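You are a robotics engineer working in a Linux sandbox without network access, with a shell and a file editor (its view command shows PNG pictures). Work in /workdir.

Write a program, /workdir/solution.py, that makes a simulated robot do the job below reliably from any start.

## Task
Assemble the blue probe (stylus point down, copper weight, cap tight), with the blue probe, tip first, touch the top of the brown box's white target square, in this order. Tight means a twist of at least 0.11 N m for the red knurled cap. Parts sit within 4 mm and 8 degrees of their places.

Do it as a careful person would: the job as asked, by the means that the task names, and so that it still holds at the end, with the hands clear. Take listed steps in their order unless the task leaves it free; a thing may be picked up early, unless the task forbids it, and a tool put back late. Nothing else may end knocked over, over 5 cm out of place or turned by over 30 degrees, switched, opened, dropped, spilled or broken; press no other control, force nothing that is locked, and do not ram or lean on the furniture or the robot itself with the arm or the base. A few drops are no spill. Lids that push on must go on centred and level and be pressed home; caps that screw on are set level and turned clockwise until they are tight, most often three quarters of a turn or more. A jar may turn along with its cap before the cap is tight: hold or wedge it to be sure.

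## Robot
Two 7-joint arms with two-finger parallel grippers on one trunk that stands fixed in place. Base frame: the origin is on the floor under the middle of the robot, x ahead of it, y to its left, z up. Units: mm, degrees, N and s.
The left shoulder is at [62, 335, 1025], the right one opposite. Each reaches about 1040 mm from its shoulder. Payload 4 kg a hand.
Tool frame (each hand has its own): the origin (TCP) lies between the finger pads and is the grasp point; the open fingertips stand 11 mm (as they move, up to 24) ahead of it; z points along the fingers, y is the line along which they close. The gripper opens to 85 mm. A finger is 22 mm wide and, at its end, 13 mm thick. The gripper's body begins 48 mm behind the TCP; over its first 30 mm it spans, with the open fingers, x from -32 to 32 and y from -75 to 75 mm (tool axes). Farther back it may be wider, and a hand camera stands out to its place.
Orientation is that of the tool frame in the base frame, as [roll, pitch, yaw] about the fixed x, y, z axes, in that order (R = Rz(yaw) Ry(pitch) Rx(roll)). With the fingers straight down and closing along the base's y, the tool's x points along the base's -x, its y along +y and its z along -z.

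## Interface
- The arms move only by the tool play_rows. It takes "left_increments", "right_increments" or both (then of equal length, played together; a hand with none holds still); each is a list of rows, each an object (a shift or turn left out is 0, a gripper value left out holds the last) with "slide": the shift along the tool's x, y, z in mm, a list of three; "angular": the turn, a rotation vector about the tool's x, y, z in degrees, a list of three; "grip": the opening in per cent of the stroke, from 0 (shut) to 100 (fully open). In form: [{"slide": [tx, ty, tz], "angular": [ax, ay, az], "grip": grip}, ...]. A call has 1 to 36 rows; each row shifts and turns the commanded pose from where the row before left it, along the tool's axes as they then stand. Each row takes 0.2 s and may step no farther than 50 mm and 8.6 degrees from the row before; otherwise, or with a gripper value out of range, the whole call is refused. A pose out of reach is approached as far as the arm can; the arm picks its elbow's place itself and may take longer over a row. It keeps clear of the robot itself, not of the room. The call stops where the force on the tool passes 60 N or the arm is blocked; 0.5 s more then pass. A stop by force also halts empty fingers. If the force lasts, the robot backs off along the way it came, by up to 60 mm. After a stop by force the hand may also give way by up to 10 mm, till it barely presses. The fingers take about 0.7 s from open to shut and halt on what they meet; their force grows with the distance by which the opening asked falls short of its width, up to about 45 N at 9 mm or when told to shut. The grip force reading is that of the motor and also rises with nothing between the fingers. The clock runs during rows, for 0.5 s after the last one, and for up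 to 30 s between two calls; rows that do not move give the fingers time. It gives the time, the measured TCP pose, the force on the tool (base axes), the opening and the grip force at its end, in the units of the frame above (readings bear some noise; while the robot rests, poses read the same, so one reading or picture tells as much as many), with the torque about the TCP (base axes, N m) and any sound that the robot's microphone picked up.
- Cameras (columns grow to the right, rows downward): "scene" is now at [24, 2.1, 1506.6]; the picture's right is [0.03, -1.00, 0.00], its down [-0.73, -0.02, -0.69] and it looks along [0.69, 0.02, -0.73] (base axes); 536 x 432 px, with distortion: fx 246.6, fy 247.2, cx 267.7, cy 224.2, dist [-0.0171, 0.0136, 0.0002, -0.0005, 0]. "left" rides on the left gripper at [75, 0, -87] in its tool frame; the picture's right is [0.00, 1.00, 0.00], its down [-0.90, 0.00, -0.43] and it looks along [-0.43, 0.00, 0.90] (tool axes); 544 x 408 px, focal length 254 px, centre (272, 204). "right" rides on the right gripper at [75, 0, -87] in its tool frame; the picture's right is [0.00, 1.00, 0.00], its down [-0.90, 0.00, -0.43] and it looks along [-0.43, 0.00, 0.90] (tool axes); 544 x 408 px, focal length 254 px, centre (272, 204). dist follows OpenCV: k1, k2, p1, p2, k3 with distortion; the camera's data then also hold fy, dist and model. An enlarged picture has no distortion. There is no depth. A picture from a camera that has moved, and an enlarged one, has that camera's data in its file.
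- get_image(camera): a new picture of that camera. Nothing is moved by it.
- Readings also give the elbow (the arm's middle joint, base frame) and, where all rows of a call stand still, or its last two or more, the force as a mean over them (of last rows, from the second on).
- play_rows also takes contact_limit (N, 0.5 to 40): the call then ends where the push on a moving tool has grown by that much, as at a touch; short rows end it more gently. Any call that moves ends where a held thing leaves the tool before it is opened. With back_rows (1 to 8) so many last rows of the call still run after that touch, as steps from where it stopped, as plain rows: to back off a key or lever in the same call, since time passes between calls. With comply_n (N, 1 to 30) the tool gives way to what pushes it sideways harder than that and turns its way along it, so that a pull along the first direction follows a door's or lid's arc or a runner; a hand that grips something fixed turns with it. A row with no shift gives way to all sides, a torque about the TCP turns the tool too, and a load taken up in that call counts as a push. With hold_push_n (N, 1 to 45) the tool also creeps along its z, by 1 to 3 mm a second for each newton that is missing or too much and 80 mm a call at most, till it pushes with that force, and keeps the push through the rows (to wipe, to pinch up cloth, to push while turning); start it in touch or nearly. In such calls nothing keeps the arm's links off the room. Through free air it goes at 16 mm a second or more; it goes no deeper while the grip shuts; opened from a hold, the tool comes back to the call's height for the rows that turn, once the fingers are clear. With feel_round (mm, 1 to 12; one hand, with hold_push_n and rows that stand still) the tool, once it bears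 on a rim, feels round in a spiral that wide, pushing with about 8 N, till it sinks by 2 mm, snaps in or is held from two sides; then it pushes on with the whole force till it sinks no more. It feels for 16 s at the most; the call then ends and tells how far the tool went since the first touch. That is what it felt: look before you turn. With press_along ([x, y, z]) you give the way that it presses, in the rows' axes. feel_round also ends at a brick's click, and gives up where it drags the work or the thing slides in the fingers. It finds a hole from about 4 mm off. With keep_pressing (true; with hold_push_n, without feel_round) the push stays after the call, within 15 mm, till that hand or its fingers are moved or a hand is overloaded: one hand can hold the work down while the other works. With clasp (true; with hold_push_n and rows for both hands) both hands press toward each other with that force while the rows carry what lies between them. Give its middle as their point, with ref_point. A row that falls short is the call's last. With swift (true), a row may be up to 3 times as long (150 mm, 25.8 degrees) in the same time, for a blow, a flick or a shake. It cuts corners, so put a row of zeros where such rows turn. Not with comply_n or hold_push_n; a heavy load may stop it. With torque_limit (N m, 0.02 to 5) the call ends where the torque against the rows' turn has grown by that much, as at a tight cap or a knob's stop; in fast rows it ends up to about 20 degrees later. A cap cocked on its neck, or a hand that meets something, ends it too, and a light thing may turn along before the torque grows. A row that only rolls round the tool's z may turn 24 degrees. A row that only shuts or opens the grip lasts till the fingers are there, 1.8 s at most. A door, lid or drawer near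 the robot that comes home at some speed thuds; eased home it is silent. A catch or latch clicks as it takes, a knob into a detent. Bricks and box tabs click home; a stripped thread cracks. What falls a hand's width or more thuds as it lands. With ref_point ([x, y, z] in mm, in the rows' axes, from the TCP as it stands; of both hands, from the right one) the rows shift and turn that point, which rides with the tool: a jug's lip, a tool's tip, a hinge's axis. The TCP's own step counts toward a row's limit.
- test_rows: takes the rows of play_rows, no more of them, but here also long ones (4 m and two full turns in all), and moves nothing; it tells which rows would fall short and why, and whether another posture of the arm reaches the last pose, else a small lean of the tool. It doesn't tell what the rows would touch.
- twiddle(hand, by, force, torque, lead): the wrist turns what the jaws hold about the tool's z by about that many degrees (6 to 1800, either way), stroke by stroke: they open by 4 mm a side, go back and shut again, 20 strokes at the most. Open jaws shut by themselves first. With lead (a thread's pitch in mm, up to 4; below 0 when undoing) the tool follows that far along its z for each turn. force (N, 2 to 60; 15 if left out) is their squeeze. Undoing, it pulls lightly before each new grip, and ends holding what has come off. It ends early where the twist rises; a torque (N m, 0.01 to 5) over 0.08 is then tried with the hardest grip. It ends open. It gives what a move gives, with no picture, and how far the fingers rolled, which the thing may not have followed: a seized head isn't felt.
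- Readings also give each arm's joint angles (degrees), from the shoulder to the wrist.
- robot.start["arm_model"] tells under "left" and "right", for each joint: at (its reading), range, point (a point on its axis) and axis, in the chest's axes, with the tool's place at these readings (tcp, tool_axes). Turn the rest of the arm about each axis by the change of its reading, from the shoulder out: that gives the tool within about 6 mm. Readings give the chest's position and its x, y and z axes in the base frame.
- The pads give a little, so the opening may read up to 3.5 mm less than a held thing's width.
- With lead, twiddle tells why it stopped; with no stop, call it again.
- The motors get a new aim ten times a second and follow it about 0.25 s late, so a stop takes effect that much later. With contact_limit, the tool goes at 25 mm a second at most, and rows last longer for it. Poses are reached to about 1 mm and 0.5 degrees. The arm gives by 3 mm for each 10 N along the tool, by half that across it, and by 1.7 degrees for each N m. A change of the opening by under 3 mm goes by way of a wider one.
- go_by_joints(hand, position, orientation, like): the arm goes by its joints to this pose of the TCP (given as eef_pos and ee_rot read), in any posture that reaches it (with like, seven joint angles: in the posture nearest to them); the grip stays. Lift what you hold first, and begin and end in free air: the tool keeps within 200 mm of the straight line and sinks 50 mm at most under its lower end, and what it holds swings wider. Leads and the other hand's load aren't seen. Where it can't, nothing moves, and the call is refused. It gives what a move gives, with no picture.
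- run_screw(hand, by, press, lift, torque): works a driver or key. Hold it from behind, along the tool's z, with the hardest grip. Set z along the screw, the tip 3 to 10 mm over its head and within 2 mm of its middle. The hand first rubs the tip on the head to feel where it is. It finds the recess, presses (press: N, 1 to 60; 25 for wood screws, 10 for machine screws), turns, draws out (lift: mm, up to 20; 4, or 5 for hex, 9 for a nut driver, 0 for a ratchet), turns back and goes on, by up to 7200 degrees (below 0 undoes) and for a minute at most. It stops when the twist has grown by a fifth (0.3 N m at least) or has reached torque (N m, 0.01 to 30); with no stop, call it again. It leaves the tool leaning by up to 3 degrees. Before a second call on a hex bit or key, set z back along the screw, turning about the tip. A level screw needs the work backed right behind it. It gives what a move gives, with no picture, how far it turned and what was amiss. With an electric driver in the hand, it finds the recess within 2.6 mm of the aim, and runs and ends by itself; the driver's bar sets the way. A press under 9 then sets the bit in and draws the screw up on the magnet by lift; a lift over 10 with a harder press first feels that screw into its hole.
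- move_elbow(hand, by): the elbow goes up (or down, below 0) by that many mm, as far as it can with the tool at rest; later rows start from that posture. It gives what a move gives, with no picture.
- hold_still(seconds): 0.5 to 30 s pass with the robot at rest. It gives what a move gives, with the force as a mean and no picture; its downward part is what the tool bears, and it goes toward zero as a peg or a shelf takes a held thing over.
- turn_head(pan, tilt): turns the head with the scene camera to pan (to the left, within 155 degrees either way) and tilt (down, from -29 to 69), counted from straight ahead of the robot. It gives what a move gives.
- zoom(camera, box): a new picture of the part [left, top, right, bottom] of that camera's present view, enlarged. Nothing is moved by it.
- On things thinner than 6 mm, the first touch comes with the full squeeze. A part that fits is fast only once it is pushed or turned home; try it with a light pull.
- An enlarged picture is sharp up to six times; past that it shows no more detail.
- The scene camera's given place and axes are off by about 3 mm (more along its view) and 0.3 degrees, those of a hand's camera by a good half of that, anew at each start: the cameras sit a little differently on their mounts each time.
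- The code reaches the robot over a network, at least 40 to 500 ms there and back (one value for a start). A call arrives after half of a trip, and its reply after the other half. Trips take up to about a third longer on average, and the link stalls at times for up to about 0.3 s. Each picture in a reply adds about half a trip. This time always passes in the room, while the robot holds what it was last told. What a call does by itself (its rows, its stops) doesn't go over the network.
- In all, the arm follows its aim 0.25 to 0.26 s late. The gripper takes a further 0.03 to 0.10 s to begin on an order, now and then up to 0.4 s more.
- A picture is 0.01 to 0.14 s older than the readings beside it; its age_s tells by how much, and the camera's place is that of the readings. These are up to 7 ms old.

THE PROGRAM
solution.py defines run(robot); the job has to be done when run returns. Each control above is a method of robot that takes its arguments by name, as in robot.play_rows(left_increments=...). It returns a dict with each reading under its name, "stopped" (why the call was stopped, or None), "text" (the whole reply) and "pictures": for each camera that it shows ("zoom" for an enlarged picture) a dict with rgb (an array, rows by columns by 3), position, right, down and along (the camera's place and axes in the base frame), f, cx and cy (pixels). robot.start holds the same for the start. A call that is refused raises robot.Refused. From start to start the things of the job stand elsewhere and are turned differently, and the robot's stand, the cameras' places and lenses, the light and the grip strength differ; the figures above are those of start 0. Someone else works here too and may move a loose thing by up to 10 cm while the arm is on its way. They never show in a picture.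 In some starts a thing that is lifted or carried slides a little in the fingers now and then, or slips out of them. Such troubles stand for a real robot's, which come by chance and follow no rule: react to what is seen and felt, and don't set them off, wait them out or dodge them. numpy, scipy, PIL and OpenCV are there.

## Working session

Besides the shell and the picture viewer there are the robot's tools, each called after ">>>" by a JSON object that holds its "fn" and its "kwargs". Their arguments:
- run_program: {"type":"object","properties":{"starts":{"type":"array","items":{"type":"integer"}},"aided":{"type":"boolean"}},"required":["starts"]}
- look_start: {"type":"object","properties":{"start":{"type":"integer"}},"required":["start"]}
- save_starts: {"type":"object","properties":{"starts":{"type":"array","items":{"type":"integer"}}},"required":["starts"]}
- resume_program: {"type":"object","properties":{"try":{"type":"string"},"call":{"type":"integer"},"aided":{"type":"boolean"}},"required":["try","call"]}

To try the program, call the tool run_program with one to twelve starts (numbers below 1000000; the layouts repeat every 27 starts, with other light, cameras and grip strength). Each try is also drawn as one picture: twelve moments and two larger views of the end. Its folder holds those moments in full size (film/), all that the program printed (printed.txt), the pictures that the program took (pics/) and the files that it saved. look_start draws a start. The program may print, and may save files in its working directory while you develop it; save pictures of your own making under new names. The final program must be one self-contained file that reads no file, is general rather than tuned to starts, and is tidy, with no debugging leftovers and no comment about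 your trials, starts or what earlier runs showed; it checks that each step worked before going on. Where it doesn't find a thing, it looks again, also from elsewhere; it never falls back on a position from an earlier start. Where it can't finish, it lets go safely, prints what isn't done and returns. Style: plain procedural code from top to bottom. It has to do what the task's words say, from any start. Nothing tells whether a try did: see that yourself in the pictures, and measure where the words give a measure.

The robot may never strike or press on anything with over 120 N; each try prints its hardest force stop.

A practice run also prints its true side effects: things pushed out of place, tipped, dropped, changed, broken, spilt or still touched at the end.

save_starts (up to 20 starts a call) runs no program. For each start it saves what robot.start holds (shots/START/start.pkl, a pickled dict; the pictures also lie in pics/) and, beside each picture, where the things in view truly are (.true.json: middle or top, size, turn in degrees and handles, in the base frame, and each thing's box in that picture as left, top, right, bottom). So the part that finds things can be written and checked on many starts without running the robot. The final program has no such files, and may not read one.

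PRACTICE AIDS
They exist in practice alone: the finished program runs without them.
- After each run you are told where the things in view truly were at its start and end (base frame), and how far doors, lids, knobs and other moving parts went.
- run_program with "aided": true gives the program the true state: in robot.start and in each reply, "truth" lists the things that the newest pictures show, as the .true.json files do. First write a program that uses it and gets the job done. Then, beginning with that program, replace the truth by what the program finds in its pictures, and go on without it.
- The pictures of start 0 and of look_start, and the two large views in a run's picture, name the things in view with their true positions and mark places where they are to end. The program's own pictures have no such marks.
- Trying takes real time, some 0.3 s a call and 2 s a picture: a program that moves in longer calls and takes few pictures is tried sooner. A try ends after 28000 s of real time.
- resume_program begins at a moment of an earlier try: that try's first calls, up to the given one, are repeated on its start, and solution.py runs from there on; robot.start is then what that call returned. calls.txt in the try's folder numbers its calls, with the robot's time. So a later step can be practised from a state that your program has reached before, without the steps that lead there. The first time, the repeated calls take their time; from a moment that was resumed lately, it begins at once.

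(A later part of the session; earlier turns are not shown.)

View /workdir/pics/m0.png

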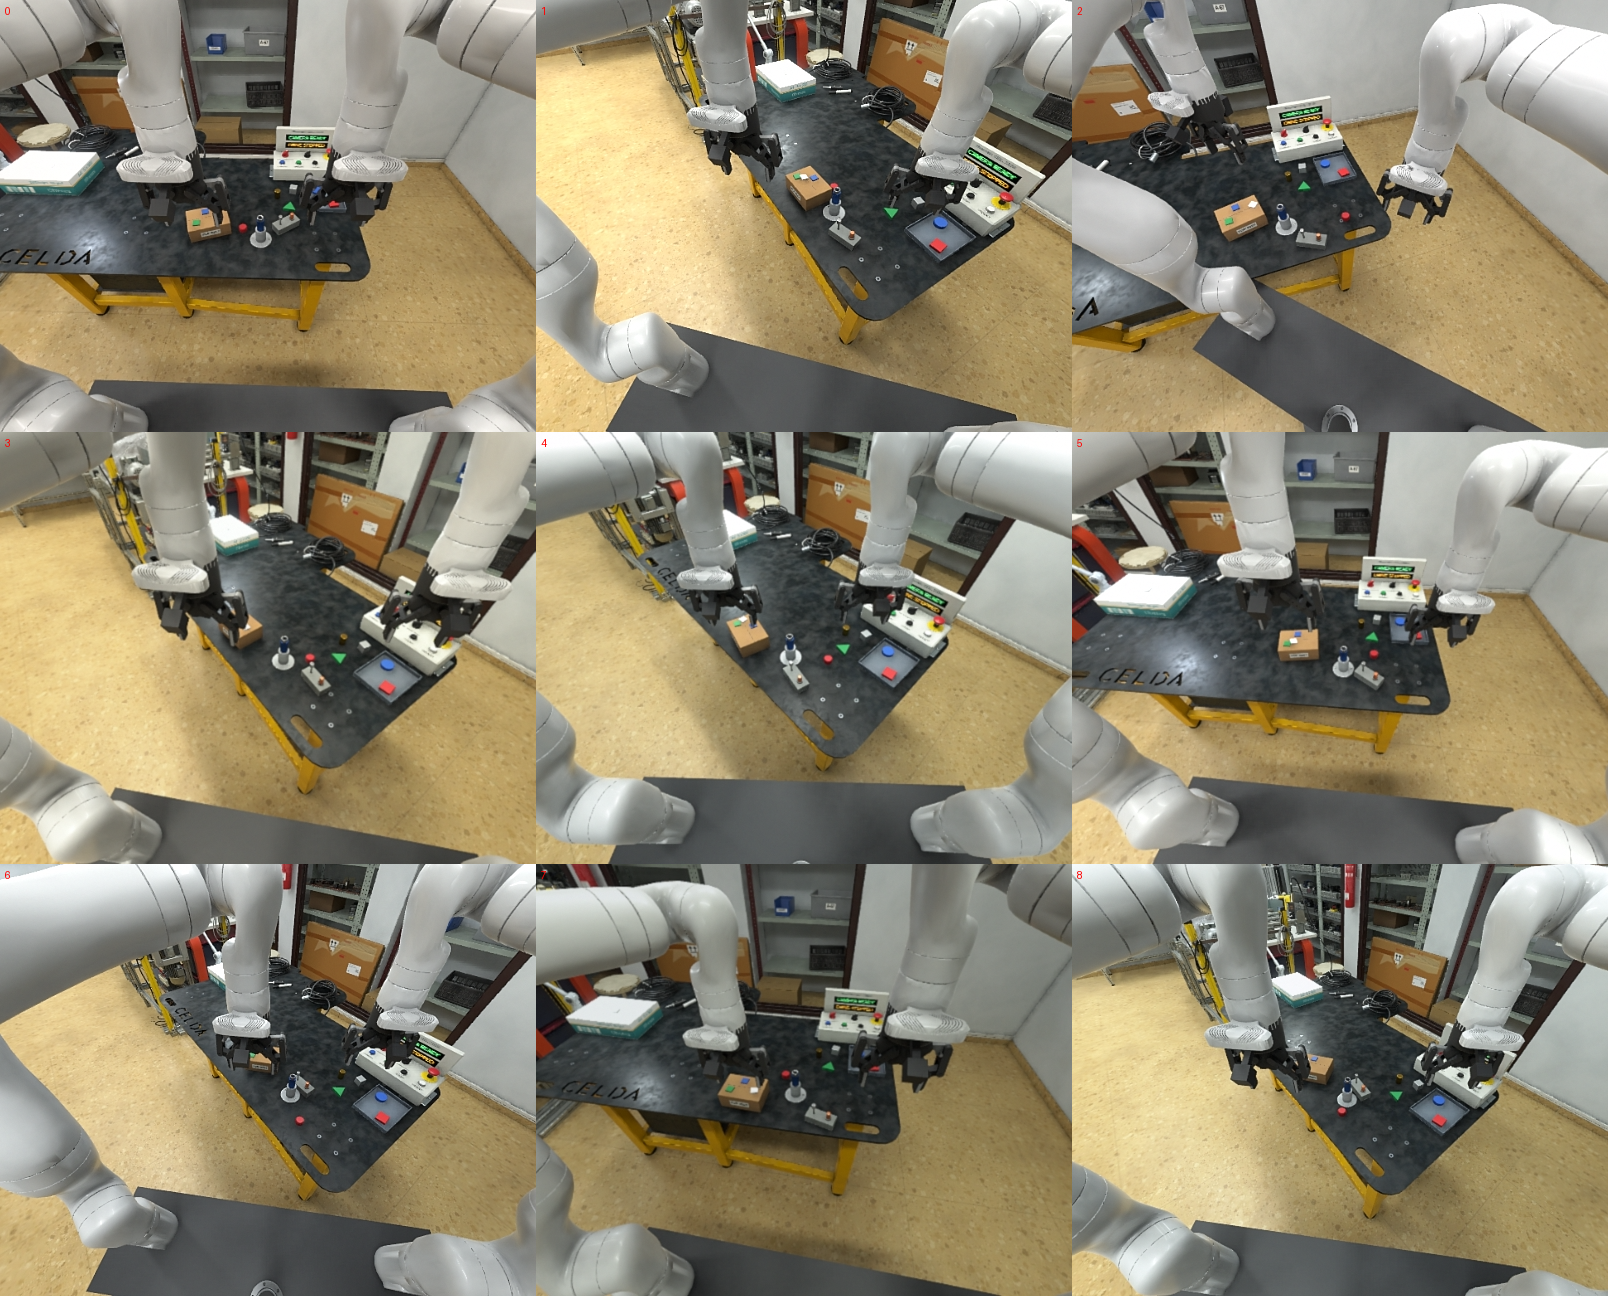

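```bash
cd /workdir; mkdir -p dev; cat > dev/lib0.py <<'E'
import numpy as np, cv2, json, pickle
from scipy.spatial.transform import Rotation as Rot
from PIL import Image
LAST={}
def pose(hand):
    return np.array(LAST[hand+'_eef_pos'],float), Rot.from_euler('xyz',LAST[hand+'_ee_rot'],degrees=True).as_matrix()
def note(r):
    LAST.update({k:v for k,v in r.items() if k!='pictures'}); return r
def down(yaw):
    return Rot.from_euler('z',yaw,degrees=True).as_matrix()@np.diag([-1.,1,-1])
def rows_to(p0,R0,p1,R1,step=40,turn=8,grip=None):
    rv=Rot.from_matrix(R0.T@R1).as_rotvec(degrees=True)
    n=int(max(1,np.ceil(np.linalg.norm(p1-p0)/step),np.ceil(np.linalg.norm(rv)/turn)))
    rows=[]
    for i in range(n):
        R=R0@Rot.from_rotvec(rv*i/n,degrees=True).as_matrix()
        row={'slide':[float(x) for x in R.T@(p1-p0)/n],'angular':[float(x) for x in rv/n]}
        if grip is not None: row['grip']=grip
        rows.append(row)
    return rows
def move(robot,hand,p,R=None,step=40,grip=None,**kw):
    p0,R0=pose(hand)
    if R is None: R=R0
    rows=rows_to(p0,R0,np.array(p,float),R,step,grip=grip)
    for i in range(0,len(rows),36):
        r=note(robot.play_rows(**{hand+'_increments':rows[i:i+36]},**kw))
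    print(hand,'->',np.round(p,1),r[hand+'_eef_pos'],r[hand+'_ee_rot'],r[hand+'_contact_force'],r[hand+'_finger_gap'],r['stopped'],r['clock'],list(r.get('pictures',{})))
    return r
def truth(r):
    return {t['name']:t for t in r['truth']}
def proj(pic,P):
    d=np.array(P,float)-pic['position']
    return np.array([pic['cx']+pic['f']*(d@pic['right'])/(d@pic['along']),pic['cy']+pic['f']*(d@pic['down'])/(d@pic['along'])])
def zoom_at(robot,cam,pic,P,mm,name):
    c=proj(pic,P); d=(np.array(P,float)-pic['position'])@pic['along']; h=mm/2*pic['f']/d
    box=[int(max(0,c[0]-h*4/3)),int(max(0,c[1]-h)),int(min(pic['rgb'].shape[1],c[0]+h*4/3)),int(min(pic['rgb'].shape[0],c[1]+h))]
    r=robot.zoom(camera=cam,box=box); z=r['pictures']['zoom']
    print(name,box,z['rgb'].shape,{k:v for k,v in z.items() if k!='rgb'})
    Image.fromarray(z['rgb']).save(name+'.png'); pickle.dump(z,open(name+'.pkl','wb'))
    return z
CAMP=np.array([75,0,-87.]); CAMA=np.array([-0.4303,0,0.9027])
def view_pose(P,dist,yaw,tilt):
    # tool tilted about its y by tilt; camera axis through P
    R=down(yaw)@Rot.from_euler('y',tilt,degrees=True).as_matrix()
    return np.array(P,float)-R@(CAMP+dist*CAMA),R
E
cat dev/lib0.py > solution.py; cat >> solution.py <<'E'
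def run(robot):
    note(robot.start); print(type(robot.start['truth']), robot.start['truth'])
    T=truth(robot.start)
    print([m for m in dir(robot) if not m.startswith('_')])
    move(robot,'left',[350,400,1170])
    pr=np.array(T['blue probe']['centre']); st=np.array(T['steel stylus']['centre']); w=np.array(T['copper weight']['centre']); cap=np.array(T['red knurled cap']['centre'])
    p,R=view_pose(pr+[0,0,10],220,0,-30)
    r=move(robot,'right',p,R); print(r['text'])
    r=robot.get_image(camera='right'); print(r.keys()); pic=r['pictures']['right']
    zoom_at(robot,'right',pic,pr+[0,0,-15],150,'probe_side')
    zoom_at(robot,'right',pic,pr+[0,0,30],50,'probe_side_top')
    zoom_at(robot,'right',pic,(st+w)/2,110,'rack_side')
    zoom_at(robot,'right',pic,cap,60,'cap_side')
    p,R=view_pose(pr+[0,0,39],170,0,25.5)
    r=move(robot,'right',p,R)
    pic=robot.get_image(camera='right')['pictures']['right']
    zoom_at(robot,'right',pic,pr+[0,0,39],50,'probe_top')
    zoom_at(robot,'right',pic,(st+w)/2,110,'rack_top')
    zoom_at(robot,'right',pic,cap,60,'cap_top')
E
```

```text
(no output)
```

>>> {"fn": "run_program", "kwargs": {"starts": [0], "aided": true}}

```text
start 0: the program ran to its end; ended at 11 s after 12 calls; force stops 0; side effects: none; picture: runs/004_start0/film.png
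truly, at the start (base frame, mm): steel stylus middle [663.0, -31.0, 839.0], turned -55.0 degrees; copper weight middle [693.0, -74.0, 844.0], turned -55.0 degrees; red knurled cap middle [658.0, 111.0, 809.0], turned -15.0 degrees; blue probe middle [610.0, 40.0, 879.0], turned -90.0 degrees; white target square middle [710.0, 216.0, 862.0], turned -132.0 degrees; green target square middle [630.0, 272.0, 862.0], turned -80.0 degrees
truly, at the end (base frame, mm): steel stylus middle [663.0, -31.0, 839.0], turned -55.0 degrees; copper weight middle [693.0, -74.0, 844.0], turned -55.0 degrees; red knurled cap middle [658.0, 111.0, 809.0], turned -15.0 degrees; blue probe middle [610.0, 40.0, 879.0], turned -90.0 degrees; white target square middle [710.0, 216.0, 862.0], turned -132.0 degrees; grey stylus rack middle [678.0, -53.0, 818.0], turned -55.0 degrees; brown test box middle [664.0, 239.0, 830.0], turned -71.0 degrees; blue target square middle [688.0, 252.0, 862.0], turned -72.0 degrees; green target square middle [630.0, 272.0, 862.0], turned -80.0 degrees; green test triangle middle [777.0, -63.0, 807.0], turned 20.0 degrees; brass test cylinder middle [850.0, -20.0, 820.0], turned 0.0 degrees; aluminium gauge cube middle [890.0, -90.0, 815.0], turned -12.0 degrees; red test square middle [810.0, -255.0, 809.0], turned 8.0 degrees; grey sample tray middle [850.0, -225.0, 810.0], turned 0.0 degrees; green start button middle [1010.0, -115.0, 877.0], slid to -0.0 (shut 0.0, open 4.0)
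truly, parts that move: blue camera button slides from 0 (shut) to 4 (open) mm: -0 at the start, -0 to -0 on the way, -0 at the end; green start button slides from 0 (shut) to 4 (open) mm: -0 at the start, -0 to -0 on the way, -0 at the end
]
right_torque: [0.01, 0.0, -0.01]
right_finger_gap: 85.1
right_finger_force: 0.1
right_joint angles: [48.6, 30.5, 0.1, 86.1, 30.4, 47.3, 113.6]
right_elbow: [204.1, -173.1, 1385.6]
right joints allow a turn about the tool's z of: [360.0, -70.0]
chest position: [-0.1, 0.0, 1024.9]
chest axes: [[1.0, 0.0, 0.0], [0.0, 1.0, 0.0], [0.0, 0.0, 1.0]]
head pan, tilt: [1.5, 46.6]
dict_keys(['stopped', 'text', 'taken', 'truth', 'pictures'])
probe_side [165, 98, 381, 260] (408, 544, 3) {'position': array([ 430.2,   39.8, 1017.2]), 'right': array([ 0.0031,  1.    , -0.0011]), 'down': array([ 0.5707, -0.0009,  0.8212]), 'along': array([ 0.8212, -0.0032, -0.5707]), 'f': 639.1, 'cx': 269.5, 'cy': 267.0, 'age_s': 0.055}
probe_side_top [232, 191, 313, 251] (408, 544, 3) {'position': array([ 430.2,   39.6, 1017.2]), 'right': array([ 0.0031,  1.    , -0.001 ]), 'down': array([ 0.5703, -0.001 ,  0.8214]), 'along': array([ 0.8214, -0.0031, -0.5703]), 'f': 1704.2, 'cx': 268.6, 'cy': 89.8, 'age_s': 0.055}
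rack_side [134, 156, 257, 248] (408, 544, 3) {'position': array([ 430.2,   39.6, 1017.3]), 'right': array([ 3.1e-03,  1.0e+00, -9.0e-04]), 'down': array([ 0.5703, -0.0011,  0.8214]), 'along': array([ 0.8214, -0.0031, -0.5703]), 'f': 1122.3, 'cx': 610.3, 'cy': 212.8, 'age_s': 0.045}
cap_side [298, 145, 365, 195] (408, 544, 3) {'position': array([ 430.2,   39.6, 1017.3]), 'right': array([ 0.0031,  1.    , -0.001 ]), 'down': array([ 0.5703, -0.001 ,  0.8214]), 'along': array([ 0.8214, -0.0031, -0.5703]), 'f': 2060.3, 'cx': -211.1, 'cy': 480.1, 'age_s': 0.035}
right -> [640.3  40.  977.2] [604.1, 41.1, 977.4] [179.8, -6.4, -180.0] [0.2, 0.8, -0.3] 85.1 None 9.2 []
probe_top [221, 191, 320, 265] (408, 544, 3) {'position': array([ 538.9,   40.3, 1073.8]), 'right': array([7.0e-04, 1.0e+00, 2.7e-03]), 'down': array([ 0.9451, -0.0015,  0.3268]), 'along': array([ 0.3268,  0.0023, -0.9451]), 'f': 1394.3, 'cx': 280.2, 'cy': 72.1, 'age_s': 0.035}
rack_top [112, 204, 252, 310] (408, 544, 3) {'position': array([ 538.9,   40.3, 1073.9]), 'right': array([7.0e-04, 1.0e+00, 2.7e-03]), 'down': array([ 0.9451, -0.0015,  0.3268]), 'along': array([ 0.3268,  0.0024, -0.9451]), 'f': 976.7, 'cx': 618.4, 'cy': 0.0, 'age_s': 0.025}
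cap_top [298, 200, 368, 253] (408, 544, 3) {'position': array([ 538.9,   40.3, 1074. ]), 'right': array([7.0e-04, 1.0e+00, 2.8e-03]), 'down': array([ 0.945 , -0.0015,  0.327 ]), 'along': array([ 0.327 ,  0.0025, -0.945 ]), 'f': 1953.4, 'cx': -197.6, 'cy': 30.8, 'age_s': 0.048}
```

```bash
cd /workdir; ls -R runs/004_start0; cat runs/004_start0/calls.txt; head -c 5000 runs/004_start0/printed.txt | tail -c 3500
cat > dev/mont.py <<'E'
import sys
from PIL import Image, ImageDraw
out=sys.argv[1]; cols=int(sys.argv[2]); fs=sys.argv[3:]
sc=1.0
if fs[0].startswith('x'): sc=float(fs[0][1:]); fs=fs[1:]
ims=[Image.open(f).convert('RGB') for f in fs]
ims=[i.resize((int(i.width*sc),int(i.height*sc)),Image.LANCZOS) for i in ims]
w=max(i.width for i in ims); h=max(i.height for i in ims)
im=Image.new('RGB',(w*cols,h*((len(ims)+cols-1)//cols)))
for k,(i,f) in enumerate(zip(ims,fs)):
    ImageDraw.Draw(i).text((3,3),f[-40:],fill=(255,255,0)); im.paste(i,((k%cols)*w,(k//cols)*h))
im.save(out)
E
cd runs/004_start0; python3 ../../dev/mont.py /workdir/pics/a.png 3 $(find . -name 'probe_*.png' -o -name 'rack_*.png' -o -name 'cap_*.png' | sort)
```

```text
runs/004_start0:
calls.txt
cap_side.pkl
cap_side.png
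cap_top.pkl
cap_top.png
film
film.png
pics
printed.txt
probe_side.pkl
probe_side.png
probe_side_top.pkl
probe_side_top.png
probe_top.pkl
probe_top.png
rack_side.pkl
rack_side.png
rack_top.pkl
rack_top.png
solution.py

runs/004_start0/film:
00_0s.png
01_0s.png
02_5s.png
03_5s.png
04_5s.png
05_5s.png
06_11s.png
07_11s.png
08_11s.png
09_11s.png
10_11s.png
11_11s.png

runs/004_start0/pics:
000_left.json
000_left.png
000_right.json
000_right.png
000_scene.json
000_scene.png
004_right.json
004_right.png
005_zoom.json
005_zoom.png
006_zoom.json
006_zoom.png
007_zoom.json
007_zoom.png
008_zoom.json
008_zoom.png
010_right.json
010_right.png
011_zoom.json
011_zoom.png
012_zoom.json
012_zoom.png
013_zoom.json
013_zoom.png
1 2.9 s play_rows
2 5.2 s play_rows
3 5.3 s get_image
4 5.6 s zoom
5 6.0 s zoom
6 6.3 s zoom
7 6.7 s zoom
8 9.2 s play_rows
9 9.4 s get_image
10 9.8 s zoom
11 10.2 s zoom
12 10.6 s zoom
.0, 78.0], 'yaw': -90.0, 'tilt': 0, 'foot_top_z': [840.0, 918.0]}, {'name': 'white target square', 'centre': [710.0, 216.0, 862.0], 'size': [25.0, 25.0, 5.0], 'yaw': -132.0, 'tilt': 0, 'foot_top_z': [860.0, 865.0]}, {'name': 'green target square', 'centre': [630.0, 272.0, 862.0], 'size': [25.0, 25.0, 5.0], 'yaw': -80.0, 'tilt': 0, 'foot_top_z': [860.0, 865.0]}]
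['Refused', 'start']
left -> [ 350  400 1170] [351.2, 400.6, 1169.7] [-179.8, -0.1, 179.9] [0.3, 0.1, 0.3] 85.0 None 2.9 []
right -> [537.2  40.  975.8] [539.1, 39.8, 977.5] [-179.8, 29.5, 179.8] [-0.5, -1.0, 0.4] 85.1 None 5.2 []
clock: 5.2
left_eef_pos: [351.1, 400.3, 1169.7]
left_ee_rot: [-180.0, 0.0, 180.0]
left_contact_force: [-1.0, -0.6, -0.9]
left_torque: [0.02, 0.03, 0.01]
left_finger_gap: 85.0
left_finger_force: 0.0
left_joint angles: [74.7, -15.1, 68.6, 87.1, 14.2, 98.2, 175.3]
left_elbow: [40.2, 432.7, 1432.7]
right_eef_pos: [539.1, 39.8, 977.5]
right_ee_rot: [-179.8, 29.5, 179.8]
right_contact_force: [-0.5, -1.0, 0.4]
right_torque: [0.01, 0.0, -0.01]
right_finger_gap: 85.1
right_finger_force: 0.1
right_joint angles: [48.6, 30.5, 0.1, 86.1, 30.4, 47.3, 113.6]
right_elbow: [204.1, -173.1, 1385.6]
right joints allow a turn about the tool's z of: [360.0, -70.0]
chest position: [-0.1, 0.0, 1024.9]
chest axes: [[1.0, 0.0, 0.0], [0.0, 1.0, 0.0], [0.0, 0.0, 1.0]]
head pan, tilt: [1.5, 46.6]
dict_keys(['stopped', 'text', 'taken', 'truth', 'pictures'])
probe_side [165, 98, 381, 260] (408, 544, 3) {'position': array([ 430.2,   39.8, 1017.2]), 'right': array([ 0.0031,  1.    , -0.0011]), 'down': array([ 0.5707, -0.0009,  0.8212]), 'along': array([ 0.8212, -0.0032, -0.5707]), 'f': 639.1, 'cx': 269.5, 'cy': 267.0, 'age_s': 0.055}
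probe_side_top [232, 191, 313, 251] (408, 544, 3) {'position': array([ 430.2,   39.6, 1017.2]), 'right': array([ 0.0031,  1.    , -0.001 ]), 'down': array([ 0.5703, -0.001 ,  0.8214]), 'along': array([ 0.8214, -0.0031, -0.5703]), 'f': 1704.2, 'cx': 268.6, 'cy': 89.8, 'age_s': 0.055}
rack_side [134, 156, 257, 248] (408, 544, 3) {'position': array([ 430.2,   39.6, 1017.3]), 'right': array([ 3.1e-03,  1.0e+00, -9.0e-04]), 'down': array([ 0.5703, -0.0011,  0.8214]), 'along': array([ 0.8214, -0.0031, -0.5703]), 'f': 1122.3, 'cx': 610.3, 'cy': 212.8, 'age_s': 0.045}
cap_side [298, 145, 365, 195] (408, 544, 3) {'position': array([ 430.2,   39.6, 1017.3]), 'right': array([ 0.0031,  1.    , -0.001 ]), 'down': array([ 0.5703, -0.001 ,  0.8214]), 'along': array([ 0.8214, -0.0031, -0.5703]), 'f': 2060.3, 'cx': -211.1, 'cy': 480.1, 'age_s': 0.035}
right -> [640.3  40.  977.2] [604.1, 41.1, 977.4] [179.8, -6.4, -180.0] [0.2, 0.8, -0.3] 85.1 None 9.2 []
probe_top [221, 191, 320, 265] (408, 544, 3) {'position': array([ 538.9,   40.3, 1073.8]), 'right': array([7.0e-04, 1.0e+00, 2.7e-03]), 'down': array([ 0.9451, -0.0015,  0.3268]), 'along': array([ 0.3268,  0.0023, -0.9451]), 'f': 1394.3, 'cx': 280.2, 'cy': 72.1, 'age_s': 0.035}
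rack_top [112, 204, 252, 310] (408, 544, 3) {'position': array([ 538.9,   40.3, 1073.9]), 'right': array([7.0e-04, 1.0e+00, 2.7e-03]), 'down': array([ 0.9451, -0.0015,  0.3268]), 'along': array([ 0.3268,  0.0024, -0.9451]), 'f': 976.7, 'cx': 618.4, 'cy': 0.0, 'age_s': 0.025}
cap_top [298, 200, 368, 253] (408, 544, 3) {'position': array([ 538.9,   40.3, 1074. ]), 'right': array([7.0e-04, 1.0e+00, 2.8e-03]), 'down': array([ 0.945 , -0.0015,  0.327 ]), 'along': array([ 0.327 ,  0.0025, -0.945 ]), 'f': 1953.4, 'cx': -197.6, 'cy': 30.8, 'age_s': 0.048}
```

View /workdir/pics/a.png

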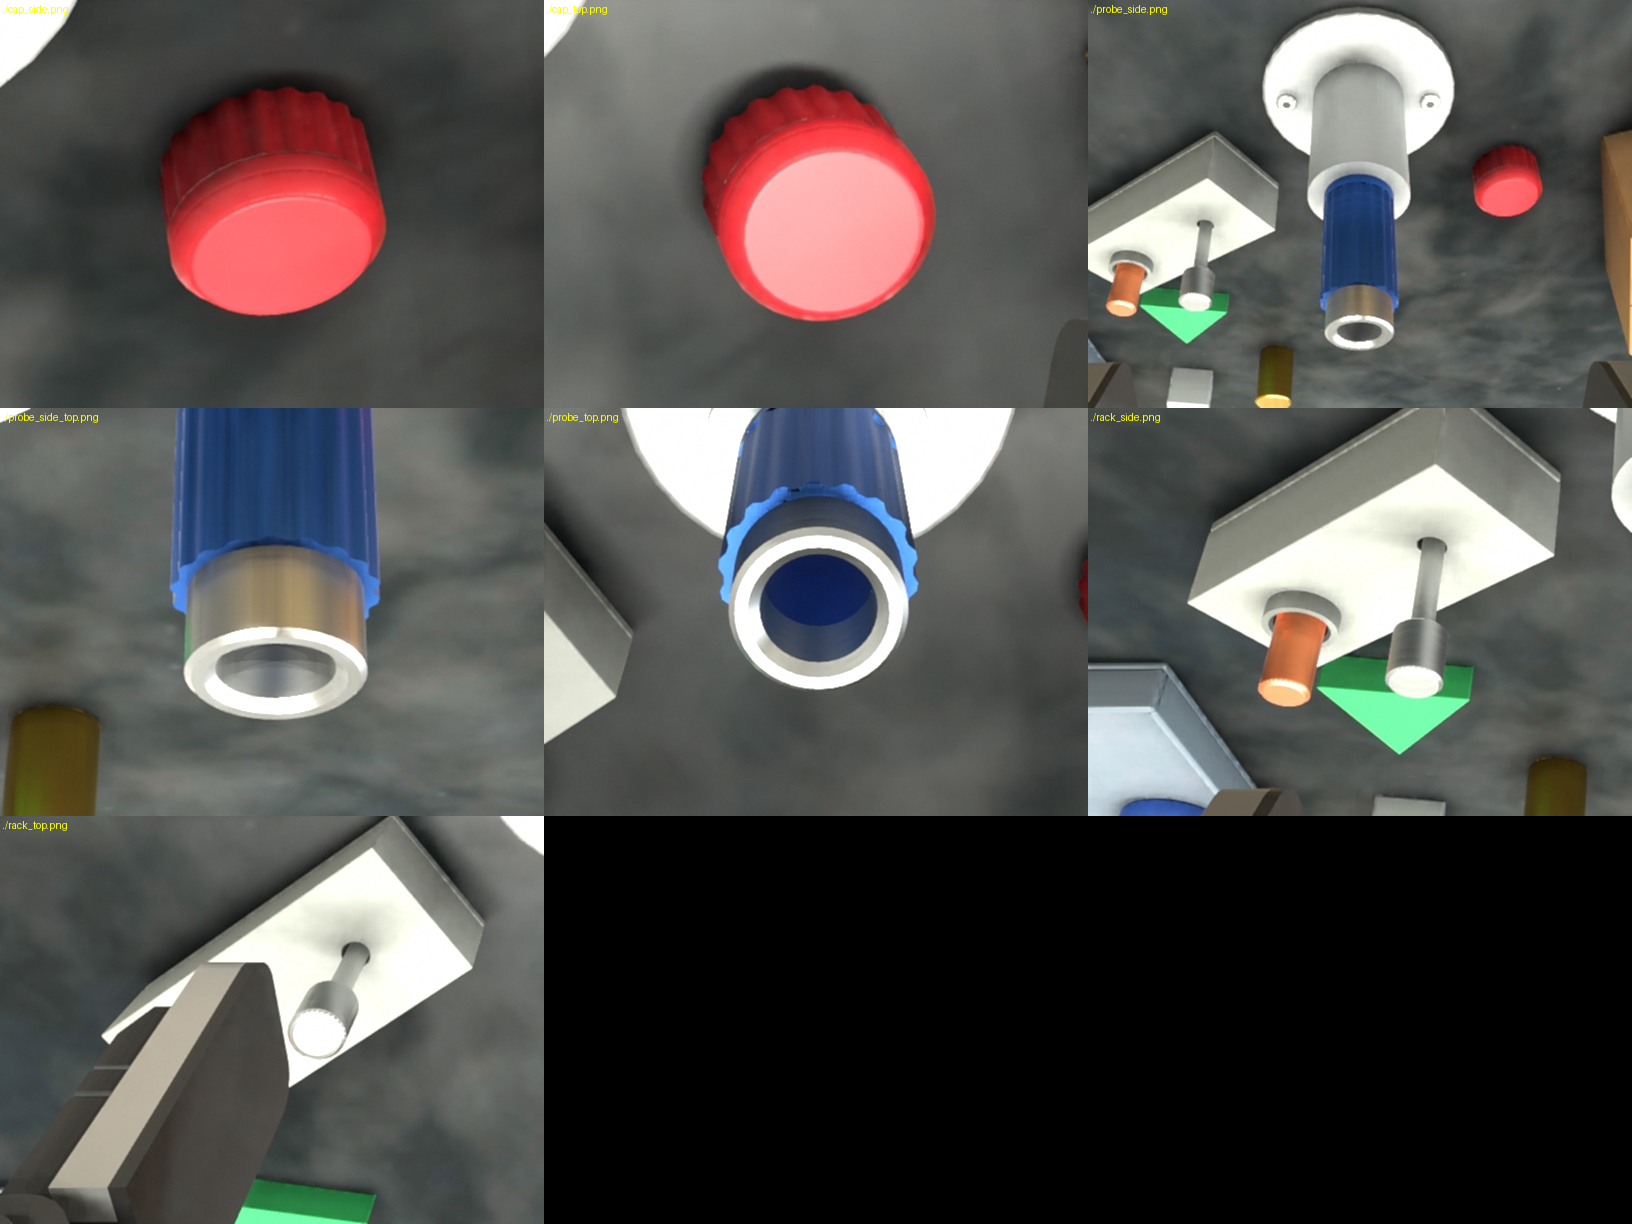

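```bash
cd /workdir; cat dev/lib0.py > solution.py; cat >> solution.py <<'E'
def brief(r,h='right'):
    return [l for l in r['text'].split('\n') if not l.startswith(('left_','right_','chest','head','clock'))], r[h+'_eef_pos'],r[h+'_ee_rot'],r[h+'_contact_force'],r[h+'_torque'],r[h+'_finger_gap'],r[h+'_finger_force'],r[h+'_joint angles']
def settle(robot,hand,p,R,n=3):
    for i in range(n):
        r=move(robot,hand,p,R)
        r=note(robot.hold_still(seconds=0.5)); print('   still',r[hand+'_eef_pos'],r[hand+'_ee_rot'])
def run(robot):
    note(robot.start)
    T=truth(robot.start)
    move(robot,'left',[350,400,1170])
    pr=np.array(T['blue probe']['centre']); st=np.array(T['steel stylus']['centre']); w=np.array(T['copper weight']['centre']); cap=np.array(T['red knurled cap']['centre'])
    p,R=view_pose(pr+[0,0,39],170,0,25.5)
    p0,R0=pose('right')
    r=robot.test_rows(right_increments=rows_to(p0,R0,p,R)); print(r)
    r=move(robot,'right',p,R); print(brief(r))
    settle(robot,'right',np.array([610,40,980.]),down(0))
    for i in range(3):
        r=note(robot.play_rows(right_increments=[{'slide':[0,0,0]}])); print('zero',brief(r))
    for i in range(3):
        r=note(robot.play_rows(right_increments=[{'slide':[0.5,0,0]}])); print('half',brief(r))
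    for g in [60,36,20,0,30]:
        r=note(robot.play_rows(right_increments=[{'grip':g}])); print('grip',g,brief(r))
        z=robot.zoom(camera='right',box=[172,190,372,340])['pictures']['zoom']; pickle.dump((z,LAST.copy()),open(f'fing{g}.pkl','wb')); Image.fromarray(z['rgb']).save(f'fing{g}.png')
    # stylus
    settle(robot,'right',np.array([st[0],st[1],930]),down(35),1)
    pic=robot.get_image(camera='right')['pictures']['right']
    zoom_at(robot,'right',pic,st+[0,0,20],70,'sty_pre')
    settle(robot,'right',np.array([st[0],st[1],888]),down(35),2)
    zoom_at(robot,'right',robot.get_image(camera='right')['pictures']['right'],st+[0,0,20],70,'sty_pre2')
    r=note(robot.play_rows(right_increments=[{'grip':0}])); print(brief(r))
    r=move(robot,'right',pose('right')[0]+[0,0,110],step=20); print(brief(r)); 
    r=robot.get_image(camera='right'); pic=r['pictures']['right']; print(truth(r).get('steel stylus'))
    zoom_at(robot,'right',pic,pose('right')[0]+[0,0,-40],70,'sty_held')
    settle(robot,'right',np.array([pr[0],pr[1],1010]),down(35),2)
    r=robot.get_image(camera='right'); pic=r['pictures']['right']; print(truth(r).get('steel stylus'))
    zoom_at(robot,'right',pic,pose('right')[0]+[0,0,-60],70,'sty_over')
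    r=move(robot,'right',[pr[0],pr[1],950],step=10,contact_limit=4); print(brief(r))
    r=robot.get_image(camera='right'); pic=r['pictures']['right']; print(truth(r).get('steel stylus'))
    zoom_at(robot,'right',pic,pr+[0,0,39],50,'sty_in1')
    r=move(robot,'right',[pr[0],pr[1],938],step=2,contact_limit=4); print(brief(r))
    r=robot.get_image(camera='right'); pic=r['pictures']['right']; print(truth(r).get('steel stylus'))
    zoom_at(robot,'right',pic,pr+[0,0,39],50,'sty_in2')
    r=note(robot.play_rows(right_increments=[{'grip':35}])); print(brief(r))
    p,R=view_pose(pr+[0,0,39],150,0,20)
    r=move(robot,'right',pose('right')[0]+[0,0,40],grip=100)
    r=move(robot,'right',p,R); print(brief(r))
    r=robot.get_image(camera='right'); pic=r['pictures']['right']; print(truth(r).get('steel stylus'))
    zoom_at(robot,'right',pic,pr+[0,0,39],50,'sty_done')
E
```

```text
(no output)
```

>>> {"fn": "run_program", "kwargs": {"starts": [0], "aided": true}}

```text
start 0: the program ran to its end; ended at 54 s after 56 calls; force stops 0; side effects: none; picture: runs/005_start0/film.png
truly, at the start (base frame, mm): steel stylus middle [663.0, -31.0, 839.0], turned -55.0 degrees; copper weight middle [693.0, -74.0, 844.0], turned -55.0 degrees; red knurled cap middle [658.0, 111.0, 809.0], turned -15.0 degrees; blue probe middle [610.0, 40.0, 879.0], turned -90.0 degrees; white target square middle [710.0, 216.0, 862.0], turned -132.0 degrees; green target square middle [630.0, 272.0, 862.0], turned -80.0 degrees
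truly, at the end (base frame, mm): steel stylus middle [610.0, 40.0, 845.0], turned -40.0 degrees; copper weight middle [693.0, -74.0, 844.0], turned -55.0 degrees; red knurled cap middle [658.0, 111.0, 809.0], turned -15.0 degrees; blue probe middle [610.0, 40.0, 879.0], turned -90.0 degrees; white target square middle [710.0, 216.0, 862.0], turned -132.0 degrees; grey stylus rack middle [678.0, -53.0, 818.0], turned -55.0 degrees; blue target square middle [688.0, 252.0, 862.0], turned -72.0 degrees; brown test box middle [664.0, 239.0, 830.0], turned -71.0 degrees; green target square middle [630.0, 272.0, 862.0], turned -80.0 degrees; green test triangle middle [777.0, -63.0, 807.0], turned 20.0 degrees; brass test cylinder middle [850.0, -20.0, 820.0], turned 0.0 degrees; aluminium gauge cube middle [890.0, -90.0, 815.0], turned -12.0 degrees; grey sample tray middle [850.0, -225.0, 810.0], turned 0.0 degrees; blue test disc middle [890.0, -195.0, 810.0], turned 0.0 degrees; green start button middle [1010.0, -115.0, 877.0], slid to -0.0 (shut 0.0, open 4.0)
truly, parts that move: green start button slides from 0 (shut) to 4 (open) mm: -0 at the start, -0 to -0 on the way, -0 at the end; blue camera button slides from 0 (shut) to 4 (open) mm: -0 at the start, -0 to -0 on the way, -0 at the end
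) {'position': array([ 549.7,   -6.9, 1040.3]), 'right': array([-0.5714,  0.8206,  0.0073]), 'down': array([0.7439, 0.5141, 0.427 ]), 'along': array([ 0.3466,  0.2495, -0.9042]), 'f': 1169.8, 'cx': 248.9, 'cy': 70.3, 'age_s': 0.039}
right -> [610.  40. 938.] [611.1, 40.1, 942.3] [179.6, -0.2, -145.2] [0.2, -1.2, -0.1] 13.8 stopped in row 8 (right hand): the force on the tool changed by as much as was asked; the commanded pose now lies on the row's line, as far along as the tool got 49.3 []
(["right joints allow a turn about the tool's z of: [330.0, -10.0]", "stopped in row 8 (right hand): the force on the tool changed by as much as was asked; the commanded pose now lies on the row's line, as far along as the tool got"], [611.1, 40.1, 942.3], [179.6, -0.2, -145.2], [0.2, -1.2, -0.1], [0.0, -0.03, -0.01], 13.8, 44.8, [20.3, 74.5, -101.0, 33.1, 90.0, 109.0, 159.9])
{'name': 'steel stylus', 'centre': [611.0, 40.0, 894.0], 'size': [14.0, 14.0, 70.0], 'yaw': -55.0, 'tilt': 0, 'foot_top_z': [858.0, 929.0]}
sty_in2 [210, 193, 336, 288] (408, 544, 3) {'position': array([ 549.6,   -4. , 1030.8]), 'right': array([-0.5712,  0.8208,  0.0067]), 'down': array([0.7439, 0.5142, 0.4269]), 'along': array([ 0.3469,  0.2488, -0.9043]), 'f': 1089.8, 'cx': 267.7, 'cy': 47.2, 'age_s': 0.033}
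(["right joints allow a turn about the tool's z of: [330.0, -10.0]"], [611.1, 40.1, 942.3], [179.6, -0.2, -145.2], [-0.2, -0.6, 0.0], [-0.01, -0.01, -0.03], 30.0, 0.0, [20.3, 74.5, -101.0, 33.1, 90.0, 109.0, 159.9])
right -> [611.1  40.1 982.3] [608.9, 40.4, 983.4] [179.7, 0.2, -145.2] [1.3, 0.2, -0.4] 85.2 None 52.2 []
right -> [636.4  40.  959.9] [614.5, 40.7, 977.6] [178.7, -3.8, -151.6] [-0.1, -0.3, -0.1] 85.2 None 53.4 []
(['right hand out of reach, approached as far as the arm can: row 2 (row 2: joint 4 at its end (1 is at the shoulder); short by 6.0 mm and 6.0 degrees)', "right joints allow a turn about the tool's z of: [340.0, 0.0]"], [614.5, 40.7, 977.6], [178.7, -3.8, -151.6], [-0.1, -0.3, -0.1], [-0.01, 0.02, -0.03], 85.2, 0.0, [33.0, 70.2, -95.0, 2.3, 92.3, 113.6, 172.2])
{'name': 'steel stylus', 'centre': [610.0, 40.0, 845.0], 'size': [14.0, 14.0, 70.0], 'yaw': -40.0, 'tilt': 0, 'foot_top_z': [810.0, 880.0]}
sty_done [222, 172, 324, 248] (408, 544, 3) {'position': array([ 554.1,    5.3, 1070.9]), 'right': array([-0.4738,  0.8804,  0.0206]), 'down': array([0.8216, 0.4334, 0.3705]), 'along': array([ 0.3173,  0.1925, -0.9287]), 'f': 1353.3, 'cx': 266.7, 'cy': 172.0, 'age_s': 0.027}
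```

```bash
cd /workdir/runs/005_start0; grep -v "'position'" printed.txt | cut -c1-420 | head -70;  python3 ../../dev/mont.py /workdir/pics/a.png 3 sty_pre2.png sty_held.png sty_over.png sty_in1.png sty_in2.png sty_done.png fing0.png fing20.png fing60.png
```

```text
left -> [ 350  400 1170] [350.9, 401.2, 1170.2] [-179.7, -0.1, 179.9] [0.3, 0.1, 0.4] 85.0 None 2.9 []
{'stopped': None, 'text': 'right hand would fall short: row 7, 8, 9, 10 (row 7: joint 6 at its end (1 is at the shoulder); short by 15.0 mm and 1.0 degrees; no clear posture reaches the last pose from here)', 'right hand would fall short': 'row 7, 8, 9, 10 (row 7: joint 6 at its end (1 is at the shoulder); short by 15.0 mm and 1.0 degrees; no clear posture reaches the last pose from here)', 'truth': [{'name': 'steel 
right -> [640.3  40.  977.2] [540.3, -14.5, 1043.6] [179.8, -16.5, -180.0] [-0.6, -0.9, 0.2] 85.1 None 5.5 []
(['right hand out of reach, approached as far as the arm can: row 7 (row 7: joint 6 at its end (1 is at the shoulder); short by 18.0 mm and 1.0 degrees)', "right joints allow a turn about the tool's z of: [320.0, -30.0]"], [540.3, -14.5, 1043.6], [179.8, -16.5, -180.0], [-0.6, -0.9, 0.2], [-0.01, -0.01, -0.01], 85.1, 0.1, [26.9, 55.2, -10.8, 21.6, -0.6, 117.4, 145.5])
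right -> [610.  40. 980.] [611.2, 38.9, 982.2] [-179.9, -0.1, 180.0] [0.5, -0.4, 0.5] 85.1 None 6.8 []
   still [611.2, 38.8, 982.5] [180.0, 0.1, -180.0]
right -> [610.  40. 980.] [610.2, 38.5, 979.4] [180.0, 0.1, -180.0] [1.3, -1.3, 0.5] 85.1 None 8.8 []
   still [610.2, 38.5, 979.2] [180.0, 0.1, -180.0]
right -> [610.  40. 980.] [609.8, 40.5, 980.0] [180.0, 0.1, -180.0] [0.4, -0.9, -0.1] 85.1 None 10.8 []
   still [609.8, 40.5, 979.8] [180.0, 0.1, -180.0]
zero (["right joints allow a turn about the tool's z of: [330.0, -30.0]"], [609.9, 40.5, 979.9], [180.0, 0.1, -180.0], [-0.7, -0.1, 0.0], [-0.02, -0.02, 0.0], 85.1, 0.1, [32.3, 56.6, -7.0, 27.9, 5.9, 95.6, 144.4])
zero (["right joints allow a turn about the tool's z of: [330.0, -30.0]"], [609.8, 40.5, 979.8], [180.0, 0.1, -180.0], [-0.6, 0.0, -1.1], [-0.04, 0.01, -0.02], 85.1, 0.0, [32.3, 56.6, -7.0, 27.9, 5.9, 95.6, 144.4])
zero (["right joints allow a turn about the tool's z of: [330.0, -30.0]"], [609.9, 40.5, 979.8], [180.0, 0.1, -180.0], [0.1, 0.0, -0.4], [-0.03, 0.0, 0.01], 85.1, 0.0, [32.3, 56.6, -7.0, 27.9, 5.9, 95.6, 144.4])
half (["right joints allow a turn about the tool's z of: [330.0, -30.0]"], [609.1, 40.7, 978.6], [180.0, 0.1, -180.0], [0.0, -0.8, 0.2], [-0.02, -0.02, 0.0], 85.1, 0.1, [32.3, 56.3, -7.0, 28.7, 5.9, 95.1, 144.3])
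half (["right joints allow a turn about the tool's z of: [330.0, -30.0]"], [608.1, 39.2, 978.8], [180.0, 0.1, -180.0], [-0.1, -0.5, 0.0], [0.01, -0.02, 0.02], 85.1, 0.1, [32.2, 55.9, -7.1, 29.5, 5.9, 94.7, 144.3])
half (["right joints allow a turn about the tool's z of: [330.0, -30.0]"], [608.1, 39.4, 978.8], [180.0, 0.1, -180.0], [0.1, -0.4, 0.3], [0.01, 0.0, 0.01], 85.1, 0.1, [32.3, 55.9, -7.1, 29.4, 5.9, 94.7, 144.3])
grip 60 (["right joints allow a turn about the tool's z of: [330.0, -30.0]"], [607.7, 40.5, 979.2], [180.0, -0.1, -180.0], [-0.2, 0.7, 0.6], [0.0, 0.02, -0.01], 51.2, 0.0, [32.3, 56.2, -7.1, 28.7, 5.8, 95.3, 144.2])
grip 36 (["right joints allow a turn about the tool's z of: [330.0, -30.0]"], [607.7, 40.4, 979.1], [180.0, -0.2, -180.0], [-0.1, 0.1, 0.4], [0.01, -0.03, 0.0], 30.4, 0.1, [32.3, 56.2, -7.1, 28.7, 5.8, 95.3, 144.2])
grip 20 (["right joints allow a turn about the tool's z of: [330.0, -30.0]"], [607.7, 40.4, 979.1], [180.0, -0.2, -180.0], [0.4, -0.3, 0.2], [0.02, 0.03, 0.01], 17.0, 0.0, [32.3, 56.2, -7.1, 28.7, 5.8, 95.3, 144.2])
grip 0 (["right joints allow a turn about the tool's z of: [330.0, -30.0]"], [607.7, 40.5, 979.1], [180.0, -0.2, -180.0], [0.1, -0.9, 0.1], [-0.04, -0.01, 0.0], 0.0, 33.4, [32.3, 56.2, -7.1, 28.7, 5.8, 95.3, 144.2])
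grip 30 (["right joints allow a turn about the tool's z of: [330.0, -30.0]"], [607.7, 40.5, 979.1], [180.0, -0.2, -180.0], [-0.7, 0.0, 0.6], [0.02, -0.01, -0.01], 25.9, 0.1, [32.3, 56.2, -7.1, 28.7, 5.8, 95.3, 144.2])
right -> [663. -31. 930.] [664.2, -29.6, 929.7] [-179.8, 0.0, -144.9] [-0.7, 0.3, -0.3] 25.9 None 26.8 []
   still [664.2, -29.6, 929.9] [-179.7, 0.1, -144.9]
right -> [663. -31. 888.] [662.9, -32.2, 887.7] [179.6, -0.2, -145.0] [0.6, 1.3, -0.9] 25.9 None 29.8 []
   still [663.0, -32.5, 888.4] [179.6, -0.1, -145.0]
right -> [663. -31. 888.] [662.9, -30.1, 888.5] [-179.6, 0.0, -145.0] [0.1, 0.1, 1.0] 25.9 None 31.8 []
   still [663.1, -30.1, 887.5] [-179.7, 0.0, -145.0]
(["right joints allow a turn about the tool's z of: [360.0, 0.0]"], [663.1, -30.1, 887.7], [-179.7, 0.0, -145.0], [-0.4, -0.1, 0.9], [0.0, 0.01, -0.02], 13.8, 45.0, [14.1, 66.0, -51.2, 37.3, 45.7, 88.7, 172.7])
right -> [663.1 -30.1 997.7] [660.3, -32.1, 990.6] [-179.9, 0.3, -144.9] [-0.2, -0.1, -0.4] 13.8 None 37.5 []
(['right hand out of reach, approached as far as the arm can: row 6 (row 6: joint 7 at its end (1 is at the shoulder); short by 7.0 mm and 0.0 degrees)', "right joints allow a turn about the tool's z of: [350.0, 0.0]"], [660.3, -32.1, 990.6], [-179.9, 0.3, -144.9], [-0.2, -0.1, -0.4], [0.0, 0.05, 0.03], 13.8, 45.0, [18.8, 70.4, -103.2, 19.7, 95.7, 112.6, 175.5])
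{'name': 'steel stylus', 'centre': [660.0, -33.0, 942.0], 'size': [14.0, 14.0, 70.0], 'yaw': -55.0, 'tilt': 1, 'foot_top_z': [907.0, 977.0]}
right -> [ 610.   40. 1010.] [608.2, 42.2, 1006.8] [-179.6, -0.1, -145.2] [1.1, -0.1, -0.8] 13.8 None 39.4 []
   still [608.1, 42.6, 1006.6] [-179.7, 0.0, -145.1]
right -> [ 610.   40. 1010.] [611.2, 39.3, 1011.4] [179.6, -0.2, -145.2] [0.3, 0.5, -0.1] 13.8 None 41.4 []
   still [611.2, 39.3, 1011.3] [179.6, -0.2, -145.2]
{'name': 'steel stylus', 'centre': [611.0, 39.0, 963.0], 'size': [14.0, 14.0, 70.0], 'yaw': -55.0, 'tilt': 0, 'foot_top_z': [927.0, 998.0]}
right -> [610.  40. 950.] [611.2, 37.2, 951.8] [179.6, -0.2, -145.1] [0.2, -0.5, -0.3] 13.8 None 46.2 []
(["right joints allow a turn about the tool's z of: [330.0, -10.0]"], [611.2, 37.2, 951.8], [179.6, -0.2, -145.1], [0.2, -0.5, -0.3], [0.0, 0.01, 0.02], 13.8, 44.8, [20.4, 73.8, -101.7, 32.2, 90.5, 110.0, 160.6])
{'name': 'steel stylus', 'centre': [610.0, 37.0, 903.0], 'size': [14.0, 14.0, 70.0], 'yaw': -55.0, 'tilt': 0, 'foot_top_z': [868.0, 938.0]}
right -> [610.  40. 938.] [611.1, 40.1, 942.3] [179.6, -0.2, -145.2] [0.2, -1.2, -0.1] 13.8 stopped in row 8 (right hand): the force on the tool changed by as much as was asked; the commanded pose now lies on the row's line, as far along as the tool got 49.3 []
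(["right joints allow a turn about the tool's z of: [330.0, -10.0]", "stopped in row 8 (right hand): the force on the tool changed by as much as was asked; the commanded pose now lies on the row's line, as far along as the tool got"], [611.1, 40.1, 942.3], [179.6, -0.2, -145.2], [0.2, -1.2, -0.1], [0.0, -0.03, -0.01], 13.8, 44.8, [20.3, 74.5, -101.0, 33.1, 90.0, 109.0, 159.9])
{'name': 'steel stylus', 'centre': [611.0, 40.0, 894.0], 'size': [14.0, 14.0, 70.0], 'yaw': -55.0, 'tilt': 0, 'foot_top_z': [858.0, 929.0]}
(["right joints allow a turn about the tool's z of: [330.0, -10.0]"], [611.1, 40.1, 942.3], [179.6, -0.2, -145.2], [-0.2, -0.6, 0.0], [-0.01, -0.01, -0.03], 30.0, 0.0, [20.3, 74.5, -101.0, 33.1, 90.0, 109.0, 159.9])
right -> [611.1  40.1 982.3] [608.9, 40.4, 983.4] [179.7, 0.2, -145.2] [1.3, 0.2, -0.4] 85.2 None 52.2 []
right -> [636.4  40.  959.9] [614.5, 40.7, 977.6] [178.7, -3.8, -151.6] [-0.1, -0.3, -0.1] 85.2 None 53.4 []
(['right hand out of reach, approached as far as the arm can: row 2 (row 2: joint 4 at its end (1 is at the shoulder); short by 6.0 mm and 6.0 degrees)', "right joints allow a turn about the tool's z of: [340.0, 0.0]"], [614.5, 40.7, 977.6], [178.7, -3.8, -151.6], [-0.1, -0.3, -0.1], [-0.01, 0.02, -0.03], 85.2, 0.0, [33.0, 70.2, -95.0, 2.3, 92.3, 113.6, 172.2])
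{'name': 'steel stylus', 'centre': [610.0, 40.0, 845.0], 'size': [14.0, 14.0, 70.0], 'yaw': -40.0, 'tilt': 0, 'foot_top_z': [810.0, 880.0]}
```

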